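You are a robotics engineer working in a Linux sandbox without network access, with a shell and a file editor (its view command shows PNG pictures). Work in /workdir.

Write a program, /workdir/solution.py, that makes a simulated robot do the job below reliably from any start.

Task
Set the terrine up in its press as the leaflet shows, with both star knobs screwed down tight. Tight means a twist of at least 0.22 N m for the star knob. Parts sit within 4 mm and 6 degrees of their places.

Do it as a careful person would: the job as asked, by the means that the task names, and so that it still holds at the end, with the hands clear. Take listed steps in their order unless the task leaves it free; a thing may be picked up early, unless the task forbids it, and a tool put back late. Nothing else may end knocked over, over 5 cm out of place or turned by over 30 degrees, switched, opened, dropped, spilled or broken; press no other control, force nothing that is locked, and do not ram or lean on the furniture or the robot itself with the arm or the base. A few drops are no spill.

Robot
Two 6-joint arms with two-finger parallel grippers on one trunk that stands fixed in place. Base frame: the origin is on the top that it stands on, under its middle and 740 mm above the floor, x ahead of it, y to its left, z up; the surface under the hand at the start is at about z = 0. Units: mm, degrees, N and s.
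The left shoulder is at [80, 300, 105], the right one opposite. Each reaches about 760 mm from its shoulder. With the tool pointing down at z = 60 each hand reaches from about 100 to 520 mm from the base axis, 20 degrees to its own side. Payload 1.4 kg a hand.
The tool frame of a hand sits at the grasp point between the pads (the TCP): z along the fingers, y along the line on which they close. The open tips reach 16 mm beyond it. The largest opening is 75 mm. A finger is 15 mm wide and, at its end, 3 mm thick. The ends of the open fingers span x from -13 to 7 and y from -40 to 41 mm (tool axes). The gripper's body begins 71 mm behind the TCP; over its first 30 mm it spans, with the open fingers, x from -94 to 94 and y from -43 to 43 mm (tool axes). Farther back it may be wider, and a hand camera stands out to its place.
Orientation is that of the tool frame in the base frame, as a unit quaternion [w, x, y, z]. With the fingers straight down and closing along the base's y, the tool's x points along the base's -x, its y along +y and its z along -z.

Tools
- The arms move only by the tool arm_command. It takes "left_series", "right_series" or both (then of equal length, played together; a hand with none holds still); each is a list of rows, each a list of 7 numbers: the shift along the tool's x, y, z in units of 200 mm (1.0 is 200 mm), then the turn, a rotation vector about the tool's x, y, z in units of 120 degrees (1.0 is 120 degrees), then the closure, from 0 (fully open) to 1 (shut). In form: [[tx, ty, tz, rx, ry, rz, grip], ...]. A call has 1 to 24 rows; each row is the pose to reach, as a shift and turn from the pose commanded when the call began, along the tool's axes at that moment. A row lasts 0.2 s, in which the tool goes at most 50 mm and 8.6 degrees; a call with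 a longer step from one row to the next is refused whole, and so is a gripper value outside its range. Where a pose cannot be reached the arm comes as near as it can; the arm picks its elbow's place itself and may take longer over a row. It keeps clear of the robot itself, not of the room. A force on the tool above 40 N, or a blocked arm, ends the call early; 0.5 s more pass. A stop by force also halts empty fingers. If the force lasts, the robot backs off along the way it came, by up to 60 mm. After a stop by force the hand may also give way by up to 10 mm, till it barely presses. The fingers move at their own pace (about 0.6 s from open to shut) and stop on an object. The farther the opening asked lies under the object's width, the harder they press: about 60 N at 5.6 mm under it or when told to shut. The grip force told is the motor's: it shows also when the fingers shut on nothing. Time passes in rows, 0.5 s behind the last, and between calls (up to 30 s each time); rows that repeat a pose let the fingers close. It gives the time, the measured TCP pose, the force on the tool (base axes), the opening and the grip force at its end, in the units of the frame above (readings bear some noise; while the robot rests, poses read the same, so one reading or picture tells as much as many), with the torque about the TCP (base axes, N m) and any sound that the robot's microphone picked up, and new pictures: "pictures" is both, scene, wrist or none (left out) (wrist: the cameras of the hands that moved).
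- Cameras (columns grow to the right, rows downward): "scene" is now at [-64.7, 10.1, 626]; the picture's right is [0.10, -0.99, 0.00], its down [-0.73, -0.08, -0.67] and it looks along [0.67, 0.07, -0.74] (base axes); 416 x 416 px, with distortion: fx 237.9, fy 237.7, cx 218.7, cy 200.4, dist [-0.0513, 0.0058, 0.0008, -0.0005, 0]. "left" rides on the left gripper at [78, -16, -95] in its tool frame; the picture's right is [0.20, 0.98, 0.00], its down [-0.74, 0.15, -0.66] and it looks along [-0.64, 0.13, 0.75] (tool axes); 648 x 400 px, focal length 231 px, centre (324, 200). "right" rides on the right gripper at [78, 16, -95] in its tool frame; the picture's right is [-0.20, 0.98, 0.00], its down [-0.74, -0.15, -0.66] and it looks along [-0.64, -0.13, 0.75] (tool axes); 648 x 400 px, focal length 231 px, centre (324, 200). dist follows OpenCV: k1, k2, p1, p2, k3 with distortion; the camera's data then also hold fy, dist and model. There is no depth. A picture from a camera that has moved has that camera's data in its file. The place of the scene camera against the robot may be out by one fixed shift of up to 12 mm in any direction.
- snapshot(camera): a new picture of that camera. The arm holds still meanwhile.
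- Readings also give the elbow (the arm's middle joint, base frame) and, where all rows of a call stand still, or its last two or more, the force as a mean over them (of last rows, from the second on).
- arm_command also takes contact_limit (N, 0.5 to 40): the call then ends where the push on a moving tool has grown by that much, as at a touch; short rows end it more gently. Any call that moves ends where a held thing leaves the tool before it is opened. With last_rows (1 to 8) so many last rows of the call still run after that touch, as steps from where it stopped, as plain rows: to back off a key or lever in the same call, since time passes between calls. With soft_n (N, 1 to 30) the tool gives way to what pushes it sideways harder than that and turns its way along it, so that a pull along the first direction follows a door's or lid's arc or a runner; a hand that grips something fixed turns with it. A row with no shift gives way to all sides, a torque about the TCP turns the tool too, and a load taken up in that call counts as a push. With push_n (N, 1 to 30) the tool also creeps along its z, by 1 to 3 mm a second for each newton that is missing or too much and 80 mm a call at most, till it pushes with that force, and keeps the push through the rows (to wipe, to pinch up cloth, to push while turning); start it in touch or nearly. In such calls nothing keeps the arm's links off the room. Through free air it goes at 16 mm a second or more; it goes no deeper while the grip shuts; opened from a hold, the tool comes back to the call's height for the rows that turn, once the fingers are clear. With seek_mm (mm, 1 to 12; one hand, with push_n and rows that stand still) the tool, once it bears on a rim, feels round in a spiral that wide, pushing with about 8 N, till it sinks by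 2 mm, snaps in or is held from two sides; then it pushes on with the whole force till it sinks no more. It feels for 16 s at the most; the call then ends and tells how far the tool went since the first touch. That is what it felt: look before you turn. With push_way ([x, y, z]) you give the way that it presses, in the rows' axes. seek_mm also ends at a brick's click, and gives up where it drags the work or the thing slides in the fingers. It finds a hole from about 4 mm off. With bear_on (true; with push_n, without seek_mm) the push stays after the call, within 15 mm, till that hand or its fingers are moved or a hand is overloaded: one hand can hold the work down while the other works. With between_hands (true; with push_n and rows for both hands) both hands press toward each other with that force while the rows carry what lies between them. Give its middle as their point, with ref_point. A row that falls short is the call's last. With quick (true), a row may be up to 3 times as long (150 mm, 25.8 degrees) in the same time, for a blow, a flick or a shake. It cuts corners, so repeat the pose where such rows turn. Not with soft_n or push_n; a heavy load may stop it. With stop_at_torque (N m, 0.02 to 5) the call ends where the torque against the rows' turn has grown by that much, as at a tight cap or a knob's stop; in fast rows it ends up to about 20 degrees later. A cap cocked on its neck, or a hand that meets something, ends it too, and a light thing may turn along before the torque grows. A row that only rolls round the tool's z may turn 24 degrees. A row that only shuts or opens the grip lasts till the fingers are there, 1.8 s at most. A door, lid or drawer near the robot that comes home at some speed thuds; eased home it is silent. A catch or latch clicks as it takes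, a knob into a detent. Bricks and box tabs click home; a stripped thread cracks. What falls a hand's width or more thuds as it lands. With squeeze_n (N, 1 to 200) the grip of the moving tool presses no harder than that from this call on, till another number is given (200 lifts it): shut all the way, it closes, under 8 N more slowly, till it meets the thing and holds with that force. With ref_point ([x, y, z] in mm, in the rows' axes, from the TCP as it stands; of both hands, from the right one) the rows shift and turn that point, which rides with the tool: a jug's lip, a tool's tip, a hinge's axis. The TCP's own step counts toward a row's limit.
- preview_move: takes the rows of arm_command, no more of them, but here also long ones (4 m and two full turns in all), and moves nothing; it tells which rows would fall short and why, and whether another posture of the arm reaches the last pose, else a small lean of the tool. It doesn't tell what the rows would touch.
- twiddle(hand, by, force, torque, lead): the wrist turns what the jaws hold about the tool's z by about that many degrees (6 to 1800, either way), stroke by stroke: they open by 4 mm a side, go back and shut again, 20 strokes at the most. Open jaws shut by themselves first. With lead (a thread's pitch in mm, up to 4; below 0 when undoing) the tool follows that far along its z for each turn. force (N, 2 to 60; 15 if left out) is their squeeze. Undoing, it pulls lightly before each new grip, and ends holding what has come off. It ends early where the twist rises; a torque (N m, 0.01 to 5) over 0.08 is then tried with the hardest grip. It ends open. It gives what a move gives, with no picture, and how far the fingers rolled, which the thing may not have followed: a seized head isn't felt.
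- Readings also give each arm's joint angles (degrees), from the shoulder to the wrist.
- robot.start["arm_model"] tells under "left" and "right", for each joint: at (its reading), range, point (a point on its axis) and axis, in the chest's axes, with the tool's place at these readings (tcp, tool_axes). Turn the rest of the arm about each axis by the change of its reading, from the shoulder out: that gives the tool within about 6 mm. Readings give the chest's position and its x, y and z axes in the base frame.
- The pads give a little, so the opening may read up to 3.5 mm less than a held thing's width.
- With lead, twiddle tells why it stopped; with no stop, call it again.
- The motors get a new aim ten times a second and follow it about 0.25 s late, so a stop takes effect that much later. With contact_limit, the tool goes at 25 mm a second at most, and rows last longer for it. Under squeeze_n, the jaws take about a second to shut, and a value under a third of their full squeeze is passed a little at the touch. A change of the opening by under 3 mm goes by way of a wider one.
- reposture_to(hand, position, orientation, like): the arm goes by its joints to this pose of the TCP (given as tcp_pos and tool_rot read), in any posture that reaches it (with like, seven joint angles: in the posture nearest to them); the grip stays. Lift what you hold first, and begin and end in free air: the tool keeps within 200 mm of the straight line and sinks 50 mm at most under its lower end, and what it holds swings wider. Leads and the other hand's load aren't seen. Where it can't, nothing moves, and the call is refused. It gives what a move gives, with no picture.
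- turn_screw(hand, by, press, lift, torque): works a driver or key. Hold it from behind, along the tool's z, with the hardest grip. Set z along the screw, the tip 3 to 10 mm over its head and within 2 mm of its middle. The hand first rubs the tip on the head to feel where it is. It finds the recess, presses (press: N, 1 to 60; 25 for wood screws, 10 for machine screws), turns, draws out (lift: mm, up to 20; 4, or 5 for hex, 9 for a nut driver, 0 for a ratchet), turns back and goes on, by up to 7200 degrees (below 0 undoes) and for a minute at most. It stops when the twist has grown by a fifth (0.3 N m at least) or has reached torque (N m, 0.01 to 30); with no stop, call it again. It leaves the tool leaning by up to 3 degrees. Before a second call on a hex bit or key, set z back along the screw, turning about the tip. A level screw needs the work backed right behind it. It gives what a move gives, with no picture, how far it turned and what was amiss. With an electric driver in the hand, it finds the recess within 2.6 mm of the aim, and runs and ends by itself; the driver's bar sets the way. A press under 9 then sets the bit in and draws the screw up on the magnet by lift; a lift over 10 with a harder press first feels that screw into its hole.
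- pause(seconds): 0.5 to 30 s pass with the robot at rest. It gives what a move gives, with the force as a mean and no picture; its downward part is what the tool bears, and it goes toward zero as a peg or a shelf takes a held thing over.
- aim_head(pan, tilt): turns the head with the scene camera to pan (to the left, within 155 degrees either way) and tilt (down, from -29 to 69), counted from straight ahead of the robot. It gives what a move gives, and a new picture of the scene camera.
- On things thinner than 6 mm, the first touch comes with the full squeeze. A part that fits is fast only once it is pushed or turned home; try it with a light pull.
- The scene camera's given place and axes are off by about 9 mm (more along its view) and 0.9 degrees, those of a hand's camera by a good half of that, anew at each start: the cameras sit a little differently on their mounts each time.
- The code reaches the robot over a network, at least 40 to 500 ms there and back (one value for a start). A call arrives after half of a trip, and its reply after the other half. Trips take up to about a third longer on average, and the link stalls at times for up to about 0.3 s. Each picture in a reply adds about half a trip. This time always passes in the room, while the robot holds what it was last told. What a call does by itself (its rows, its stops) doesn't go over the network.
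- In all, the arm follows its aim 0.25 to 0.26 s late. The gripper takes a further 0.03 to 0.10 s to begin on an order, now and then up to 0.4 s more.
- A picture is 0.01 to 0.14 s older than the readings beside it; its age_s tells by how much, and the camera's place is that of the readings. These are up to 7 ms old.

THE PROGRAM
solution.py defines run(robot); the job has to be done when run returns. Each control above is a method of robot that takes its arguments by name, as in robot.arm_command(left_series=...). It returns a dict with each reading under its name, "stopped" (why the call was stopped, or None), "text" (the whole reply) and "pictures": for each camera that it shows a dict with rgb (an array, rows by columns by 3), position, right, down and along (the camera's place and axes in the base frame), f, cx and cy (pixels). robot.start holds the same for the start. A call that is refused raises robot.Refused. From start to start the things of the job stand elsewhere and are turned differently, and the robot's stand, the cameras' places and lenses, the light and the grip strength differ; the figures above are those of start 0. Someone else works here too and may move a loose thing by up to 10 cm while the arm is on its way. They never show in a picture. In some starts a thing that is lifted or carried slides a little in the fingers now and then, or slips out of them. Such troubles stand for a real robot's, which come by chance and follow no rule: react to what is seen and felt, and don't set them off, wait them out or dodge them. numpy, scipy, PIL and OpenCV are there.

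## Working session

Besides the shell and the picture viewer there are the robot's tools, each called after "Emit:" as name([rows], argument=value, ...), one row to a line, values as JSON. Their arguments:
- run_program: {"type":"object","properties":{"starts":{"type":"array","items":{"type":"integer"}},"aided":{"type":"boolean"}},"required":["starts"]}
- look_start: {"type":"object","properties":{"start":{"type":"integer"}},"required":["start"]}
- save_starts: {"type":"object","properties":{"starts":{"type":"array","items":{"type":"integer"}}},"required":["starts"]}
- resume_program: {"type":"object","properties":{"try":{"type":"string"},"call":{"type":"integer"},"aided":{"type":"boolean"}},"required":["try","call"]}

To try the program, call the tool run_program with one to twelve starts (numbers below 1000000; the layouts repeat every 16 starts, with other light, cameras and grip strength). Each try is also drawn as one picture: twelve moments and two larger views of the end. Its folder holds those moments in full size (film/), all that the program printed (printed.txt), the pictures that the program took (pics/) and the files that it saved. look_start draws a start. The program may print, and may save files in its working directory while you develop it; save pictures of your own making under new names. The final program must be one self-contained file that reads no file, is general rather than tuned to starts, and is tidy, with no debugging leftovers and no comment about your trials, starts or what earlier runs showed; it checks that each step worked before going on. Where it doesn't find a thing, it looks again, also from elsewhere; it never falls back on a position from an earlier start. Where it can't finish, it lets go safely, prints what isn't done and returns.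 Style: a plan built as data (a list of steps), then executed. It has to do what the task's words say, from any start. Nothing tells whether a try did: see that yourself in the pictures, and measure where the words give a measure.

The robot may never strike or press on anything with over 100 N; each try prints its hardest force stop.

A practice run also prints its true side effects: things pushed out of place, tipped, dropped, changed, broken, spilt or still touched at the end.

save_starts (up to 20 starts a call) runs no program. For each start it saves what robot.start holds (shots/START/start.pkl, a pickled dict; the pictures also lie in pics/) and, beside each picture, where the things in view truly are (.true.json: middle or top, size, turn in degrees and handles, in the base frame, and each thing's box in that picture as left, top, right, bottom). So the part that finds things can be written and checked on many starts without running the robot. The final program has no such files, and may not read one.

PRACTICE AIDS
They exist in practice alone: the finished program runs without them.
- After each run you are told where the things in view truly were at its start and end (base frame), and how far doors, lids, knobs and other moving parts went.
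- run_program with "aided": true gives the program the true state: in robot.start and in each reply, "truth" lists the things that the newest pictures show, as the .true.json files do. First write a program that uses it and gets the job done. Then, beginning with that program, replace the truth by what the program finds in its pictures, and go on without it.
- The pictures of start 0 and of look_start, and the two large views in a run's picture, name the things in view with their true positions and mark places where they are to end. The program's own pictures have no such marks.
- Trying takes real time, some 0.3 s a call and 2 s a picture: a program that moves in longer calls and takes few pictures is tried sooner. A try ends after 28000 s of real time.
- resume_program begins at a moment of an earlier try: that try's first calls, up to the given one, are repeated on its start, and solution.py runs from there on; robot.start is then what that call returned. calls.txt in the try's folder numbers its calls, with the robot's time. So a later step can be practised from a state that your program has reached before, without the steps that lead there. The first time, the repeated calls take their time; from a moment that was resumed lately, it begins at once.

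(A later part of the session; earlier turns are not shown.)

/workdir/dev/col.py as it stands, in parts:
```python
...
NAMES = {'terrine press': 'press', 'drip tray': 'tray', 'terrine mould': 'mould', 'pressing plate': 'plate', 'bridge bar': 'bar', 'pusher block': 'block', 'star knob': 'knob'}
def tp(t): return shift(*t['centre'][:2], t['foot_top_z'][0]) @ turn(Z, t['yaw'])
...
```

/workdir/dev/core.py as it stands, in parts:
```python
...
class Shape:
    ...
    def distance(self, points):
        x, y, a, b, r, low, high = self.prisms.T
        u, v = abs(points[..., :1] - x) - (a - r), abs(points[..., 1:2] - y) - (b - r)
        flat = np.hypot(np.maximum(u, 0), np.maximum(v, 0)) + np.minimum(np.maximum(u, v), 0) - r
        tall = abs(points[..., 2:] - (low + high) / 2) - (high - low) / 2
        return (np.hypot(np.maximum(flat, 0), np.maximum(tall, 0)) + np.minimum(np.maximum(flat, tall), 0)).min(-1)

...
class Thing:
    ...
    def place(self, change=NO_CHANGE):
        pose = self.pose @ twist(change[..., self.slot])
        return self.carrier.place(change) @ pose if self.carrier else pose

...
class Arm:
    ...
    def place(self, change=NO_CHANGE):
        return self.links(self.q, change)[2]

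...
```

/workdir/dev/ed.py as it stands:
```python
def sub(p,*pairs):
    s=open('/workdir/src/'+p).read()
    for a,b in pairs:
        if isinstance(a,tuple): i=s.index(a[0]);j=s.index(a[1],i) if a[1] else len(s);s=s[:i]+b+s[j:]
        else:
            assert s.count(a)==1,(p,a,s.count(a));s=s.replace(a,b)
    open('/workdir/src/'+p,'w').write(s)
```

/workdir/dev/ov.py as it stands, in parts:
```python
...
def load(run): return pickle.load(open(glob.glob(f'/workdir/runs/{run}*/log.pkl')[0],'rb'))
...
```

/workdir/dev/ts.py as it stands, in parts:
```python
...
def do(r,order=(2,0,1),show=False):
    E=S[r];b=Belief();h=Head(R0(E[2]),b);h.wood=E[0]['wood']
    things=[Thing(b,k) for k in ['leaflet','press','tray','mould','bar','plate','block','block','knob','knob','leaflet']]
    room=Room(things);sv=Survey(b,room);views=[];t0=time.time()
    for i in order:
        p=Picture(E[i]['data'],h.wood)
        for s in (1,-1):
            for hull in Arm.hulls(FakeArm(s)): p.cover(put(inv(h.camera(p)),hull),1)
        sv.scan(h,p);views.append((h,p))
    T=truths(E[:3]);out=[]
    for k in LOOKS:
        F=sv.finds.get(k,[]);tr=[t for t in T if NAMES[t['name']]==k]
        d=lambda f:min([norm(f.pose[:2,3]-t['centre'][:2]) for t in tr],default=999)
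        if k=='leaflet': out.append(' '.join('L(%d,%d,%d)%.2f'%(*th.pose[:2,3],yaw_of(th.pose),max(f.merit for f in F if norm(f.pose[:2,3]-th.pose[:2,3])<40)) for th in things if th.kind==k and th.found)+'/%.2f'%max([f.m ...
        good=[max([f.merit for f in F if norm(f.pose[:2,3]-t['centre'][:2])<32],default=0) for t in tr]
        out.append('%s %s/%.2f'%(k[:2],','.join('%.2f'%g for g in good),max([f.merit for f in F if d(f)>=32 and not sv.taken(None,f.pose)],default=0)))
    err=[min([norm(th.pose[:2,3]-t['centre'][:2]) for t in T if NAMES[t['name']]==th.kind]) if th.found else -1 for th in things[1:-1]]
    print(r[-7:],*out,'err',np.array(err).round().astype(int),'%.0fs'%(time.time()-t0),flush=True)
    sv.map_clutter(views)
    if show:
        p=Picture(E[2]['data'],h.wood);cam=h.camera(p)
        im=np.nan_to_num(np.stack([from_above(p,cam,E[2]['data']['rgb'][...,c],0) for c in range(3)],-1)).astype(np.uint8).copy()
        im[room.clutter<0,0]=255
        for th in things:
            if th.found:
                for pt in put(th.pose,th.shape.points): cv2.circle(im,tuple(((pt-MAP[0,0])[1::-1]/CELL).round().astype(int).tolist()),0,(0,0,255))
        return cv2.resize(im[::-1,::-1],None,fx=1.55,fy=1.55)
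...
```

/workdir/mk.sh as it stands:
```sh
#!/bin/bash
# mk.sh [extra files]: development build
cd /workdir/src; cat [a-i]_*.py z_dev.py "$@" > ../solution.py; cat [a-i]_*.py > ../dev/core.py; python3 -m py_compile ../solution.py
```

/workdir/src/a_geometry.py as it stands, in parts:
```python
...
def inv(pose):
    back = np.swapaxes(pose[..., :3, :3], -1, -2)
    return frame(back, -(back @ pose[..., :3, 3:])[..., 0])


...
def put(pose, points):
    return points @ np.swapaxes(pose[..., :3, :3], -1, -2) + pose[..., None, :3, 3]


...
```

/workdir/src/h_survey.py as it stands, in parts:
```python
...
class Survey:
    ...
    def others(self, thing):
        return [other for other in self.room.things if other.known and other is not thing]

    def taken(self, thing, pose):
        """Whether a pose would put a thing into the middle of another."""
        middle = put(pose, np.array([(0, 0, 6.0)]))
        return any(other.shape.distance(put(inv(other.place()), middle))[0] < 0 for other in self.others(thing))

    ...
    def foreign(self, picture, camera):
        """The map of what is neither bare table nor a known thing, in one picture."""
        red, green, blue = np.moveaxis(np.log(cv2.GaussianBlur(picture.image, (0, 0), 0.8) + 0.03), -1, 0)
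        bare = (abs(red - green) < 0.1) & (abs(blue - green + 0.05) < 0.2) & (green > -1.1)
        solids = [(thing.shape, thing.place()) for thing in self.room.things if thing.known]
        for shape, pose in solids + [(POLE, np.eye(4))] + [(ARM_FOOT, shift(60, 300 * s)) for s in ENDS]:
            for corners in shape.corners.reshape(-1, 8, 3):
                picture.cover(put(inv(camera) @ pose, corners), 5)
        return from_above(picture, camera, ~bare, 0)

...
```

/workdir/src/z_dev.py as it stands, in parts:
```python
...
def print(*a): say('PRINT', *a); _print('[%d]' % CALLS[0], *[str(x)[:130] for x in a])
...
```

View /workdir/v/a.png

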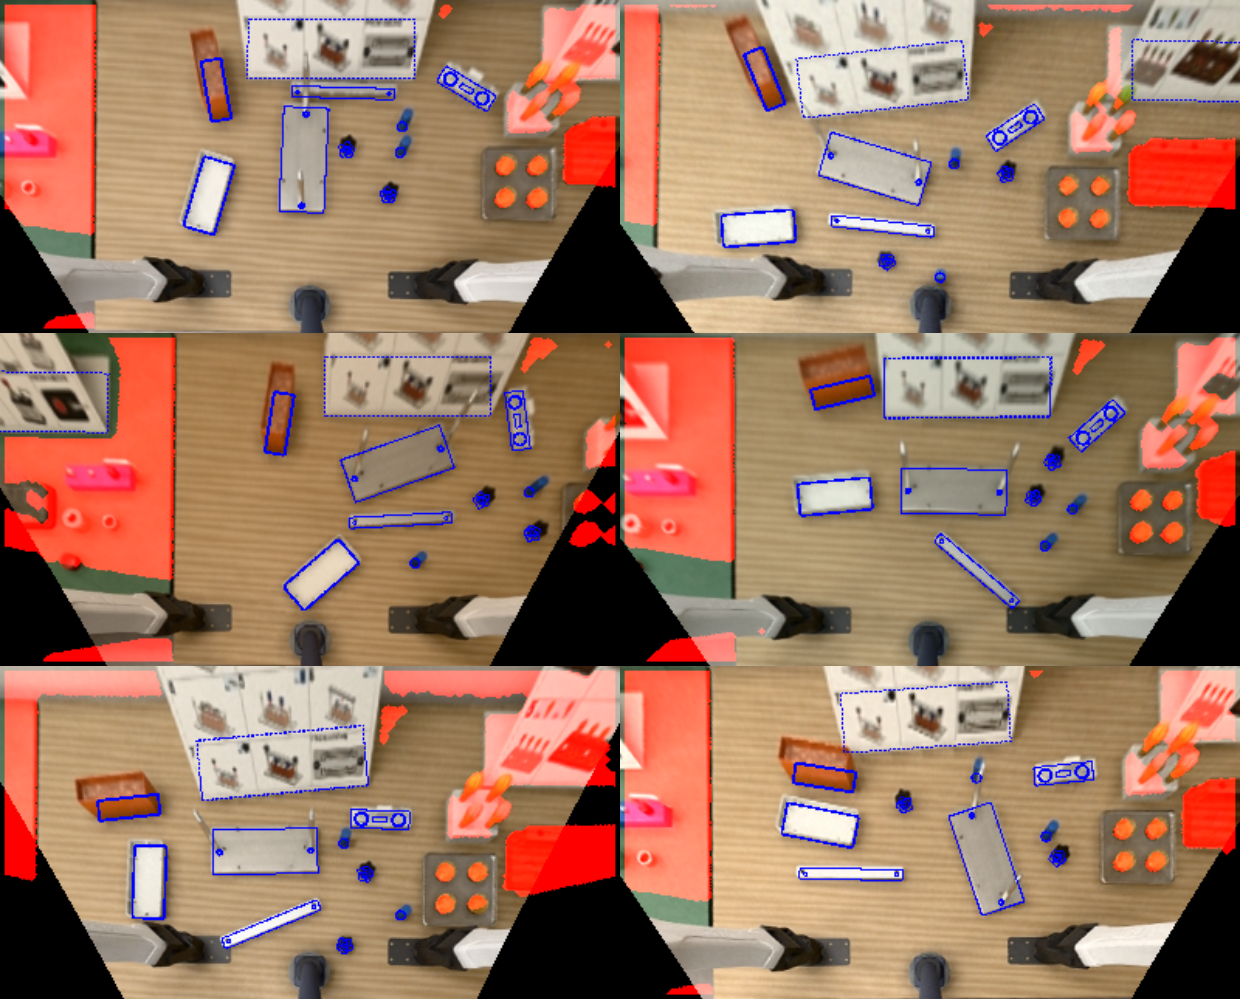

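```bash
cd /workdir/dev; python3 - <<'E'
from ed import sub
sub('h_survey.py',
 ('''        middle = put(pose, np.array([(0, 0, 6.0)]))
        return any(other.shape.distance(put(inv(other.place()), middle))[0] < 0 for other in self.others(thing))''',
  '''        middle = put(pose, np.array([(*thing.shape.prisms[0, :2], 6.0)]))
        return any(other.shape.distance(put(inv(other.place()), middle))[0] < 6 for other in self.others(thing))'''),
 ('(abs(blue - green + 0.05) < 0.2) & (green > -1.1)','(blue - green > -0.25) & (blue - red < 0.13) & (green > -1.1)'))
E
../mk.sh; sed -i 's/sv.taken(None,f.pose)/sv.taken(Thing(Belief(),k),f.pose)/g' ts.py; python3 ts.py | cut -c1-230;  python3 ts.py 22 33 27 31 21 37 >/dev/null
```

```text
start16 L(615,-56,-89)1.51/0.95 pr 1.72/0.00 tr 1.58/1.01 mo 1.64/0.72 ba 1.55/1.30 pl 1.44/1.00 bl 1.60,1.63/0.87 kn 1.59,1.60/1.01 err [6 6 9 7 8 8 9 6 7] 11s
_start0 L(610,-49,-89)1.54/0.93 pr 1.74/0.90 tr 1.69/0.82 mo 1.65/0.00 ba 1.57/1.32 pl 1.50/0.98 bl 1.66,1.73/1.02 kn 1.68,1.70/0.95 err [2 3 5 3 4 4 3 3 2] 12s
start17 L(563,734,-90)1.63 L(604,-251,-89)1.65/1.06 pr 1.56/0.58 tr 1.69/0.00 mo 1.69/0.00 ba 1.76/1.18 pl 1.57/0.65 bl 1.77,1.70/0.83 kn 1.73,1.69/0.91 err [7 2 7 4 9 4 9 7 8] 8s
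start14 L(568,8,-88)1.67 L(566,-763,-89)1.53/1.05 pr 1.73/0.71 tr 1.61/0.00 mo 1.72/0.85 ba 1.77/1.37 pl 1.60/1.11 bl 1.57,1.63/0.95 kn 1.68,1.65/0.99 err [ 7  8 12  5  8  7  9  7  9] 8s
start19 L(609,45,-88)1.59 L(627,-767,-89)1.40/1.10 pr 1.68/0.00 tr 1.64/0.82 mo 1.65/0.79 ba 1.76/1.57 pl 1.53/1.02 bl 1.65,1.62/0.93 kn 1.67,1.67/0.93 err [10  8 12  8 13 11  7  7  9] 8s
_start2 L(619,-761,-91)1.27 L(634,86,-88)1.53/1.01 pr 1.49/0.00 tr 1.48/0.00 mo 1.43/0.92 ba 1.78/1.18 pl 0.00/1.08 bl 0.00,0.00/1.14 kn 0.00,0.00/0.89 err [26 29 35 18 49 33 40 27 41] 13s
start20 L(622,-95,-89)1.64/1.08 pr 1.52/0.00 tr 1.41/1.07 mo 1.74/0.77 ba 1.84/1.30 pl 1.46/0.94 bl 1.53,1.61/0.85 kn 1.55,1.55/0.91 err [10 10 16  8 17 11 14 15 12] 10s
_start9 L(490,62,-84)1.65 L(503,-668,-90)1.44/1.03 pr 1.71/0.78 tr 1.42/0.00 mo 1.79/0.67 ba 1.63/1.16 pl 1.67/0.93 bl 1.70,1.80/0.00 kn 1.71,1.70/1.04 err [ 6  7 10  3  8  5  6  3  6] 11s
start21 L(621,99,-86)1.66 L(625,-734,-90)1.26/1.03 pr 1.73/0.00 tr 1.46/0.66 mo 1.73/0.80 ba 1.93/1.47 pl 0.00/1.03 bl 1.49,1.60/0.46 kn 1.58,1.62/0.93 err [10 18 22 11 19 16 15 13 17] 8s
start22 L(537,113,-83)1.54 L(557,-737,-91)1.26/0.99 pr 1.63/0.66 tr 1.30/0.85 mo 1.57/0.79 ba 1.91/0.00 pl 1.50/0.98 bl 1.63,1.48/1.04 kn 1.48,1.57/0.93 err [13 13 19 10 14  7 13 13  8] 10s
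start26 L(606,-8,-87)1.67/1.11 pr 1.59/0.75 tr 1.54/0.96 mo 1.78/0.73 ba 1.87/1.42 pl 1.53/1.06 bl 1.62,1.68/1.01 kn 1.70,1.68/1.05 err [ 8  7 10  6 11 11 12 11 10] 12s
start23 L(617,40,-90)1.61 L(619,-770,-90)1.31/0.92 pr 1.53/0.80 tr 1.47/0.80 mo 1.79/0.89 ba 1.87/1.08 pl 1.50/0.99 bl 1.49,1.58/1.02 kn 1.53,1.61/0.94 err [ 7 10 10  5  9  7  7  4  7] 11s
start27 L(556,-84,-89)1.68/0.90 pr 1.66/0.00 tr 1.61/0.96 mo 1.77/0.00 ba 1.88/0.00 pl 1.58/0.97 bl 1.75,1.71/0.95 kn 1.72,1.70/0.83 err [ 9  9 12  6 11 10 11 11 11] 13s
start24 L(615,53,-88)1.59 L(626,-794,-88)1.33/1.07 pr 1.66/0.66 tr 1.46/0.00 mo 1.74/0.85 ba 1.89/0.92 pl 1.48/0.99 bl 1.46,1.52/1.04 kn 1.59,1.55/0.93 err [11 11 17  7 14 12 11  8 15] 9s
start29 L(623,-145,-90)1.67 L(243,-73,92)1.24/1.07 pr 1.53/0.91 tr 1.63/1.07 mo 1.79/0.00 ba 1.78/1.33 pl 1.56/0.97 bl 1.58,1.48/0.83 kn 1.67,1.72/0.88 err [ 9  6 13  7 14 14 12 12  7] 12s
start32 L(616,-60,-90)1.49/0.97 pr 1.66/1.12 tr 1.56/1.01 mo 1.62/0.69 ba 1.52/1.17 pl 1.46/0.99 bl 1.57,1.67/0.92 kn 1.59,1.64/0.87 err [10 10 13 12 11 11 12  9 10] 12s
start31 L(613,-166,-88)1.64/1.18 pr 1.59/1.07 tr 1.43/1.07 mo 1.80/0.68 ba 1.91/1.29 pl 1.40/0.93 bl 1.52,1.68/0.87 kn 1.60,1.65/0.86 err [4 5 5 3 5 3 5 3 3] 10s
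start33 L(604,-253,-89)1.61 L(564,734,-90)1.60/1.03 pr 1.61/0.00 tr 1.61/0.00 mo 1.67/0.00 ba 1.78/1.43 pl 1.51/0.90 bl 1.62,1.61/0.78 kn 1.61,1.66/0.88 err [ 8  3  8  7 12  6 12 10 10] 8s
start36 L(600,-99,-89)1.63/1.02 pr 1.63/1.03 tr 1.46/1.03 mo 1.80/0.66 ba 1.89/1.44 pl 1.50/1.09 bl 1.61,1.71/0.83 kn 1.58,1.57/0.83 err [5 5 5 3 6 4 4 4 4] 10s
start34 L(596,115,-87)1.62 L(620,-807,-89)1.38/0.97 pr 1.68/0.71 tr 1.54/0.00 mo 1.57/0.87 ba 1.89/1.39 pl 1.55/0.98 bl 1.54,1.74/0.99 kn 1.54,1.63/0.92 err [ 7  8 10  5 11  8  9  7 10] 9s
start37 L(607,89,-87)1.64 L(604,-732,-90)1.36/0.95 pr 1.74/0.00 tr 1.47/0.81 mo 1.77/0.82 ba 1.88/1.38 pl 1.56/1.03 bl 1.61,1.62/0.00 kn 1.62,1.65/0.96 err [ 8 10 15  7 12 11 10 10 11] 8s
start35 L(634,-798,-88)1.39/1.14 pr 1.61/0.80 tr 1.53/0.92 mo 1.60/0.75 ba 1.85/1.18 pl 1.44/1.07 bl 1.67,1.61/0.99 kn 1.60,1.57/0.00 err [17 15 22 13 20 15 11 11 12] 10s
start38 L(532,136,-81)1.66/1.11 pr 1.63/0.78 tr 1.37/0.83 mo 1.60/0.72 ba 1.91/1.27 pl 1.63/0.99 bl 1.49,1.61/0.00 kn 1.31,1.65/1.01 err [11 12 19  9 15 12  6 12  7] 10s
start41 L(491,63,-84)1.63 L(504,-665,-90)1.42/1.00 pr 1.70/0.52 tr 1.40/0.00 mo 1.80/0.69 ba 1.66/1.15 pl 1.56/0.72 bl 1.63,1.79/0.00 kn 1.70,1.65/1.00 err [ 7  8 11  4  7  4  6  3  5] 10s
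start39 L(619,38,-91)1.65 L(621,-811,-89)1.51/1.17 pr 1.59/0.00 tr 1.50/0.85 mo 1.81/0.90 ba 1.89/1.31 pl 1.56/0.99 bl 1.57,1.67/1.09 kn 1.66,1.67/0.87 err [ 8  9 10  7 10  9  9  6  8] 9s
start42 L(608,5,-85)1.68/1.08 pr 1.61/1.09 tr 1.52/0.92 mo 1.78/0.75 ba 1.88/1.33 pl 1.51/1.02 bl 1.58,1.64/0.90 kn 1.73,1.65/1.09 err [ 5  9 10  6 10  8 10  7  8] 10s
start44 L(619,25,-90)1.64 L(612,-815,-90)1.48/1.16 pr 1.69/0.00 tr 1.52/0.84 mo 1.68/0.92 ba 1.87/0.00 pl 1.48/1.03 bl 1.67,1.69/0.97 kn 1.65,1.63/0.99 err [3 4 7 3 6 4 7 1 4] 8s
start46 L(566,9,-88)1.59 L(567,-765,-89)1.33/0.92 pr 1.65/0.76 tr 1.54/0.00 mo 1.74/0.00 ba 1.83/1.41 pl 1.50/1.05 bl 1.63,1.64/0.00 kn 1.59,1.60/0.91 err [ 5  6 11  3  6  5  7  9  5] 8s
```

View /workdir/v/a.png

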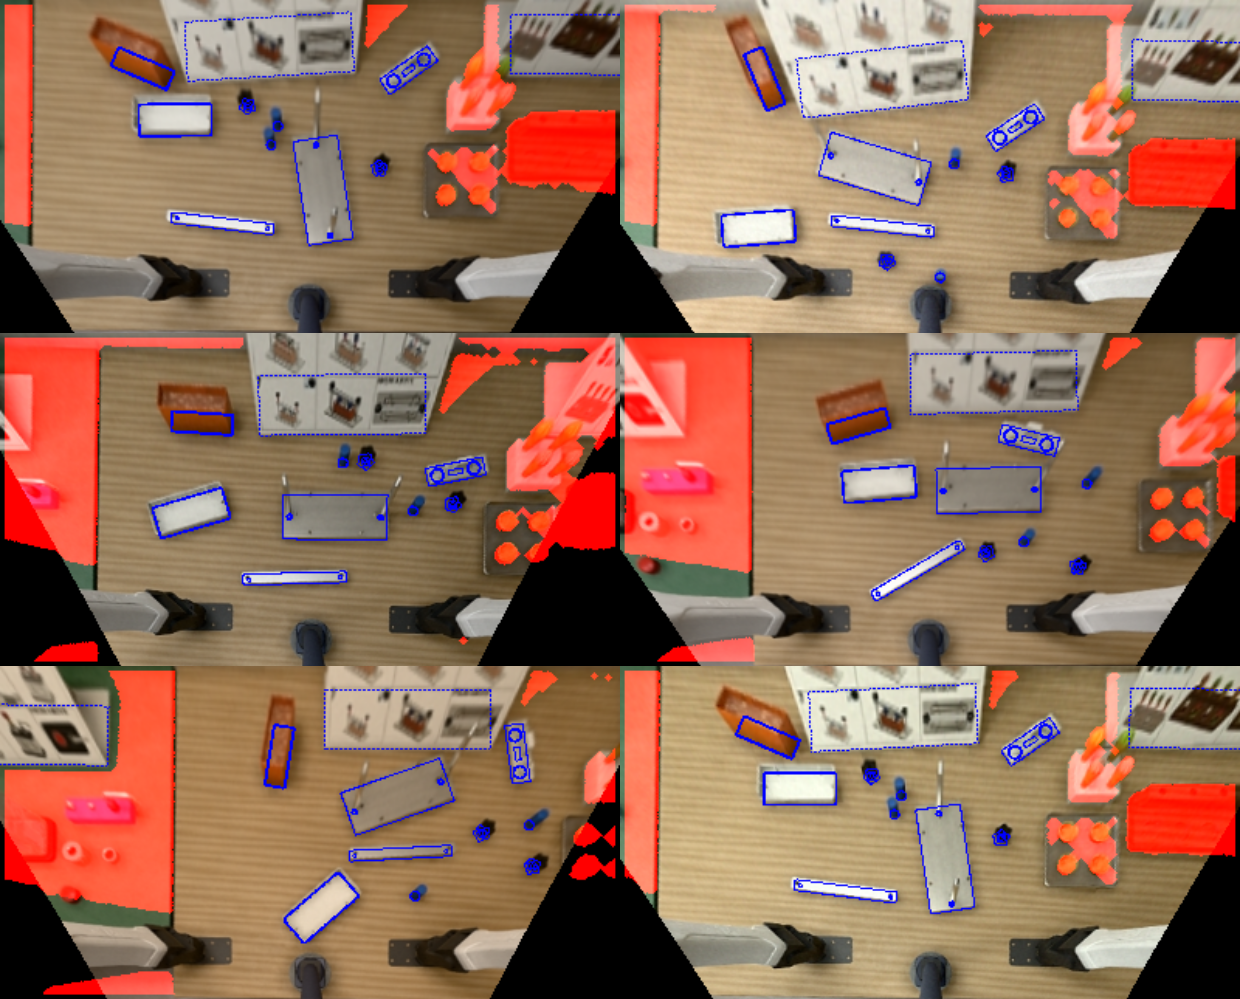

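```bash
cd /workdir/dev; python3 ts.py 2 29 35 34 | cut -c1-200; python3 - <<'E'
from ov import *
S=pickle.load(open('scenes.pkl','rb'))
for r in ('014_start2','016_start34'):
    for e in S[r][:3]: print(r,{k:v for k,v in e['data'].items() if k in('position','along','f','age_s')})
E
```

```text
014_start2 {'position': array([-83.2,  47.8, 619. ]), 'along': array([ 0.52,  0.33, -0.79]), 'f': 213.0, 'age_s': 0.035}
014_start2 {'position': array([-83.2, -47.8, 619. ]), 'along': array([ 0.52, -0.33, -0.79]), 'f': 213.0, 'age_s': 0.051}
014_start2 {'position': array([-69.5,  -0.1, 619. ]), 'along': array([ 0.62, -0.  , -0.79]), 'f': 213.0, 'age_s': 0.031}
016_start34 {'position': array([-83.3,  47.9, 619. ]), 'along': array([ 0.52,  0.33, -0.79]), 'f': 203.0, 'age_s': 0.023}
016_start34 {'position': array([-83.3, -48. , 619. ]), 'along': array([ 0.52, -0.33, -0.79]), 'f': 203.0, 'age_s': 0.025}
016_start34 {'position': array([-69.5,  -0. , 619. ]), 'along': array([ 0.62, -0.  , -0.79]), 'f': 203.0, 'age_s': 0.034}Traceback (most recent call last):
  File "/workdir/dev/ts.py", line 44, in <module>
    if len(sys.argv)>1: mont([do(r,show=True) for r in rs if r.split('start')[1] in sys.argv[1:]],2)
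                              ~~^^^^^^^^^^^^^
  File "/workdir/dev/ts.py", line 28, in do
    if k=='leaflet': out.append(' '.join('L(%d,%d,%d)%.2f'%(*th.pose[:2,3],yaw_of(th.pose),max(f.merit for f in F if norm(f.pose[:2,3]-th.pose[:2,3])<40)) for th in things if th.kind==k and th.found)+'/%.2f'%max([f.merit for f in F if not sv.taken(Thing(Belief(),k),f.pose)],default=0));continue
                                ~~~~~~~~^^^^^^^^^^^^^^^^^^^^^^^^^^^^^^^^^^^^^^^^^^^^^^^^^^^^^^^^^^^^^^^^^^^^^^^^^^^^^^^^^^^^^^^^^^^^^^^^^^^^^^^^^^^^^^^^^^^^^^^^^^^^^^^^^^^^^^^^^^^^^^^^^^^^^^^^^^^^^^^
  File "/workdir/dev/ts.py", line 28, in <genexpr>
    if k=='leaflet': out.append(' '.join('L(%d,%d,%d)%.2f'%(*th.pose[:2,3],yaw_of(th.pose),max(f.merit for f in F if norm(f.pose[:2,3]-th.pose[:2,3])<40)) for th in things if th.kind==k and th.found)+'/%.2f'%max([f.merit for f in F if not sv.taken(Thing(Belief(),k),f.pose)],default=0));continue
                                                                                           ~~~^^^^^^^^^^^^^^^^^^^^^^^^^^^^^^^^^^^^^^^^^^^^^^^^^^^^^^^^^^^
ValueError: max() iterable argument is empty
```

View /workdir/v/a.png

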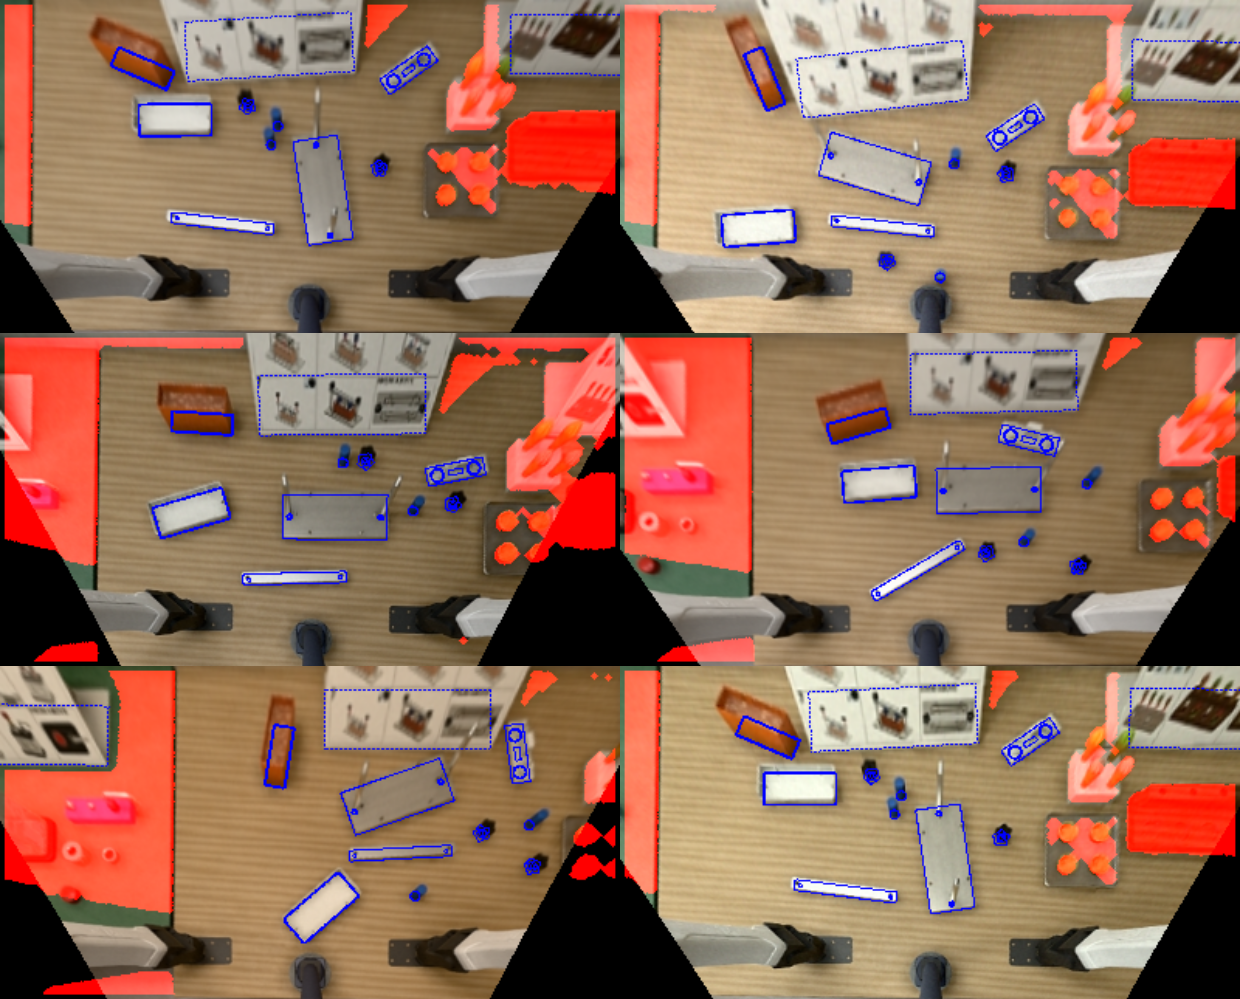

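```bash
cd /workdir; grep -h SEAT runs/015_*/say.txt | grep -v "^$" | sed -E 's/[][]/ /g' | awk '{print $3,$4}' | sort | awk '{a[$1]=a[$1]" "$2} END{for(k in a) print k,a[k]}'; cd dev; python3 - <<'E'
from ov import *
from col import NAMES,tp
for s in (16,19,20,24,26,27,31):
    L=load('015_start%d'%s);T={}
    for e in L:
        if e['kind']=='obs' and e['n']>L[-1]['n']-130:
            for t in e['truth']:
                if t['name'] in NAMES and (t['foot_top_z'][0]>5 or 'press' in t['name']): T[t['name'],round(t['centre'][0]/30),round(t['centre'][1]/30)]=t
    P=[t for t in T.values() if t['name']=='terrine press'][-1]
    print(s,[(NAMES[t['name']][:2],(inv(tp(P))@tp(t))[:2,3].round(0).tolist()) for t in T.values() if t is not P and 'knob' not in t['name']])
E
```

```text
block  0.5 0.5 0.6 0.7 0.7 0.8 0.8 0.9 1.1 1.2 1.3 1.5 1.5 1.6 1.6 1.7 1.7 1.9 2.
plate  0.6 1. 1. 1.1 1.4 1.7 1.8 1.9 1.9 2.5
mould  0.2 0.6 0.8 0.8 1. 1.4 1.6 1.8 2.2 2.5
tray  0.9 1.1 1.2 1.2 1.3 1.5 1.5 1.6 1.8 2.4 2.4
bar  0.2 0.5 0.6 0.6 0.7 0.8 2. 2.3
16 [('tr', [0.0, -1.0]), ('mo', [-2.0, -1.0]), ('pl', [-3.0, -1.0]), ('ba', [0.0, -1.0]), ('bl', [45.0, -1.0]), ('bl', [-51.0, -2.0])]
19 [('tr', [0.0, 1.0]), ('mo', [1.0, 1.0]), ('pl', [0.0, 1.0]), ('ba', [0.0, 0.0]), ('bl', [48.0, 0.0]), ('bl', [-47.0, 1.0])]
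20 [('tr', [1.0, 1.0]), ('mo', [0.0, 0.0]), ('pl', [-1.0, -0.0]), ('ba', [1.0, -1.0]), ('bl', [-48.0, -1.0]), ('bl', [48.0, -0.0])]
24 [('tr', [0.0, 0.0]), ('mo', [1.0, -1.0]), ('pl', [2.0, 1.0]), ('ba', [0.0, 0.0]), ('bl', [-45.0, -0.0]), ('bl', [51.0, 1.0])]
26 [('tr', [1.0, -0.0]), ('mo', [-1.0, -2.0]), ('pl', [-1.0, -1.0]), ('ba', [1.0, -0.0]), ('bl', [47.0, -1.0]), ('bl', [-49.0, -1.0])]
27 [('tr', [0.0, -1.0]), ('mo', [0.0, -1.0]), ('pl', [0.0, -1.0]), ('ba', [0.0, 0.0]), ('bl', [-48.0, -2.0]), ('bl', [48.0, -1.0])]
31 [('tr', [-1.0, -1.0]), ('mo', [0.0, 0.0]), ('pl', [1.0, -0.0]), ('ba', [0.0, 0.0]), ('bl', [-47.0, -1.0]), ('bl', [49.0, -1.0])]
```

```bash
cd /workdir; ls; wc -l src/*.py; cat mk.sh; ls dev runs
```

```text
__pycache__
dev
mk.sh
old
pics
runs
shots
solution.py
src
start0
v
  169 src/a_geometry.py
  159 src/b_parts.py
  195 src/c_vision.py
  128 src/d_belief.py
  224 src/e_arm.py
  108 src/f_room.py
  173 src/g_planner.py
  115 src/h_survey.py
  370 src/i_job.py
   80 src/z_dev.py
 1721 total
#!/bin/bash
# mk.sh [extra files]: development build
cd /workdir/src; cat [a-i]_*.py z_dev.py "$@" > ../solution.py; cat [a-i]_*.py > ../dev/core.py; python3 -m py_compile ../solution.py
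dev:
base.py
c1.pkl
c1.py
c2.py
c3.pkl
c3.py
c4.py
c5.py
col.py
core.py
dims.py
e1.py
e2.py
e3.py
e4.py
ed.py
fr.py
g1.pkl
g1.py
g2.pkl
g2.py
g3.pkl
g3.py
g4.py
g5.pkl
g5.py
k1.py
k2.py
k3.py
k4.py
kin0.py
lay.py
mk0.pkl
mock.py
mockall.sh
mont.py
mv0.py
ov.py
reach.py
sc.py
scenes.pkl
st.py
t1.py
t2.py
t3.py
t4.py
tb.py
ts.py
vis0.py

runs:
002_start0
003_start0
004_start0
005_start0
006_start0
007_start11
007_start6
007_start9
008_start11
008_start6
008_start7
008_start9
009_start2
009_start3
010_start2
011_start8
012_start8
013_start0
014_start0
014_start14
014_start2
014_start9
015_start16
015_start17
015_start19
015_start20
015_start21
015_start22
015_start23
015_start24
015_start26
015_start27
015_start29
015_start31
016_start32
016_start33
016_start34
016_start35
016_start36
016_start37
016_start38
016_start39
016_start41
016_start42
016_start44
016_start46
```

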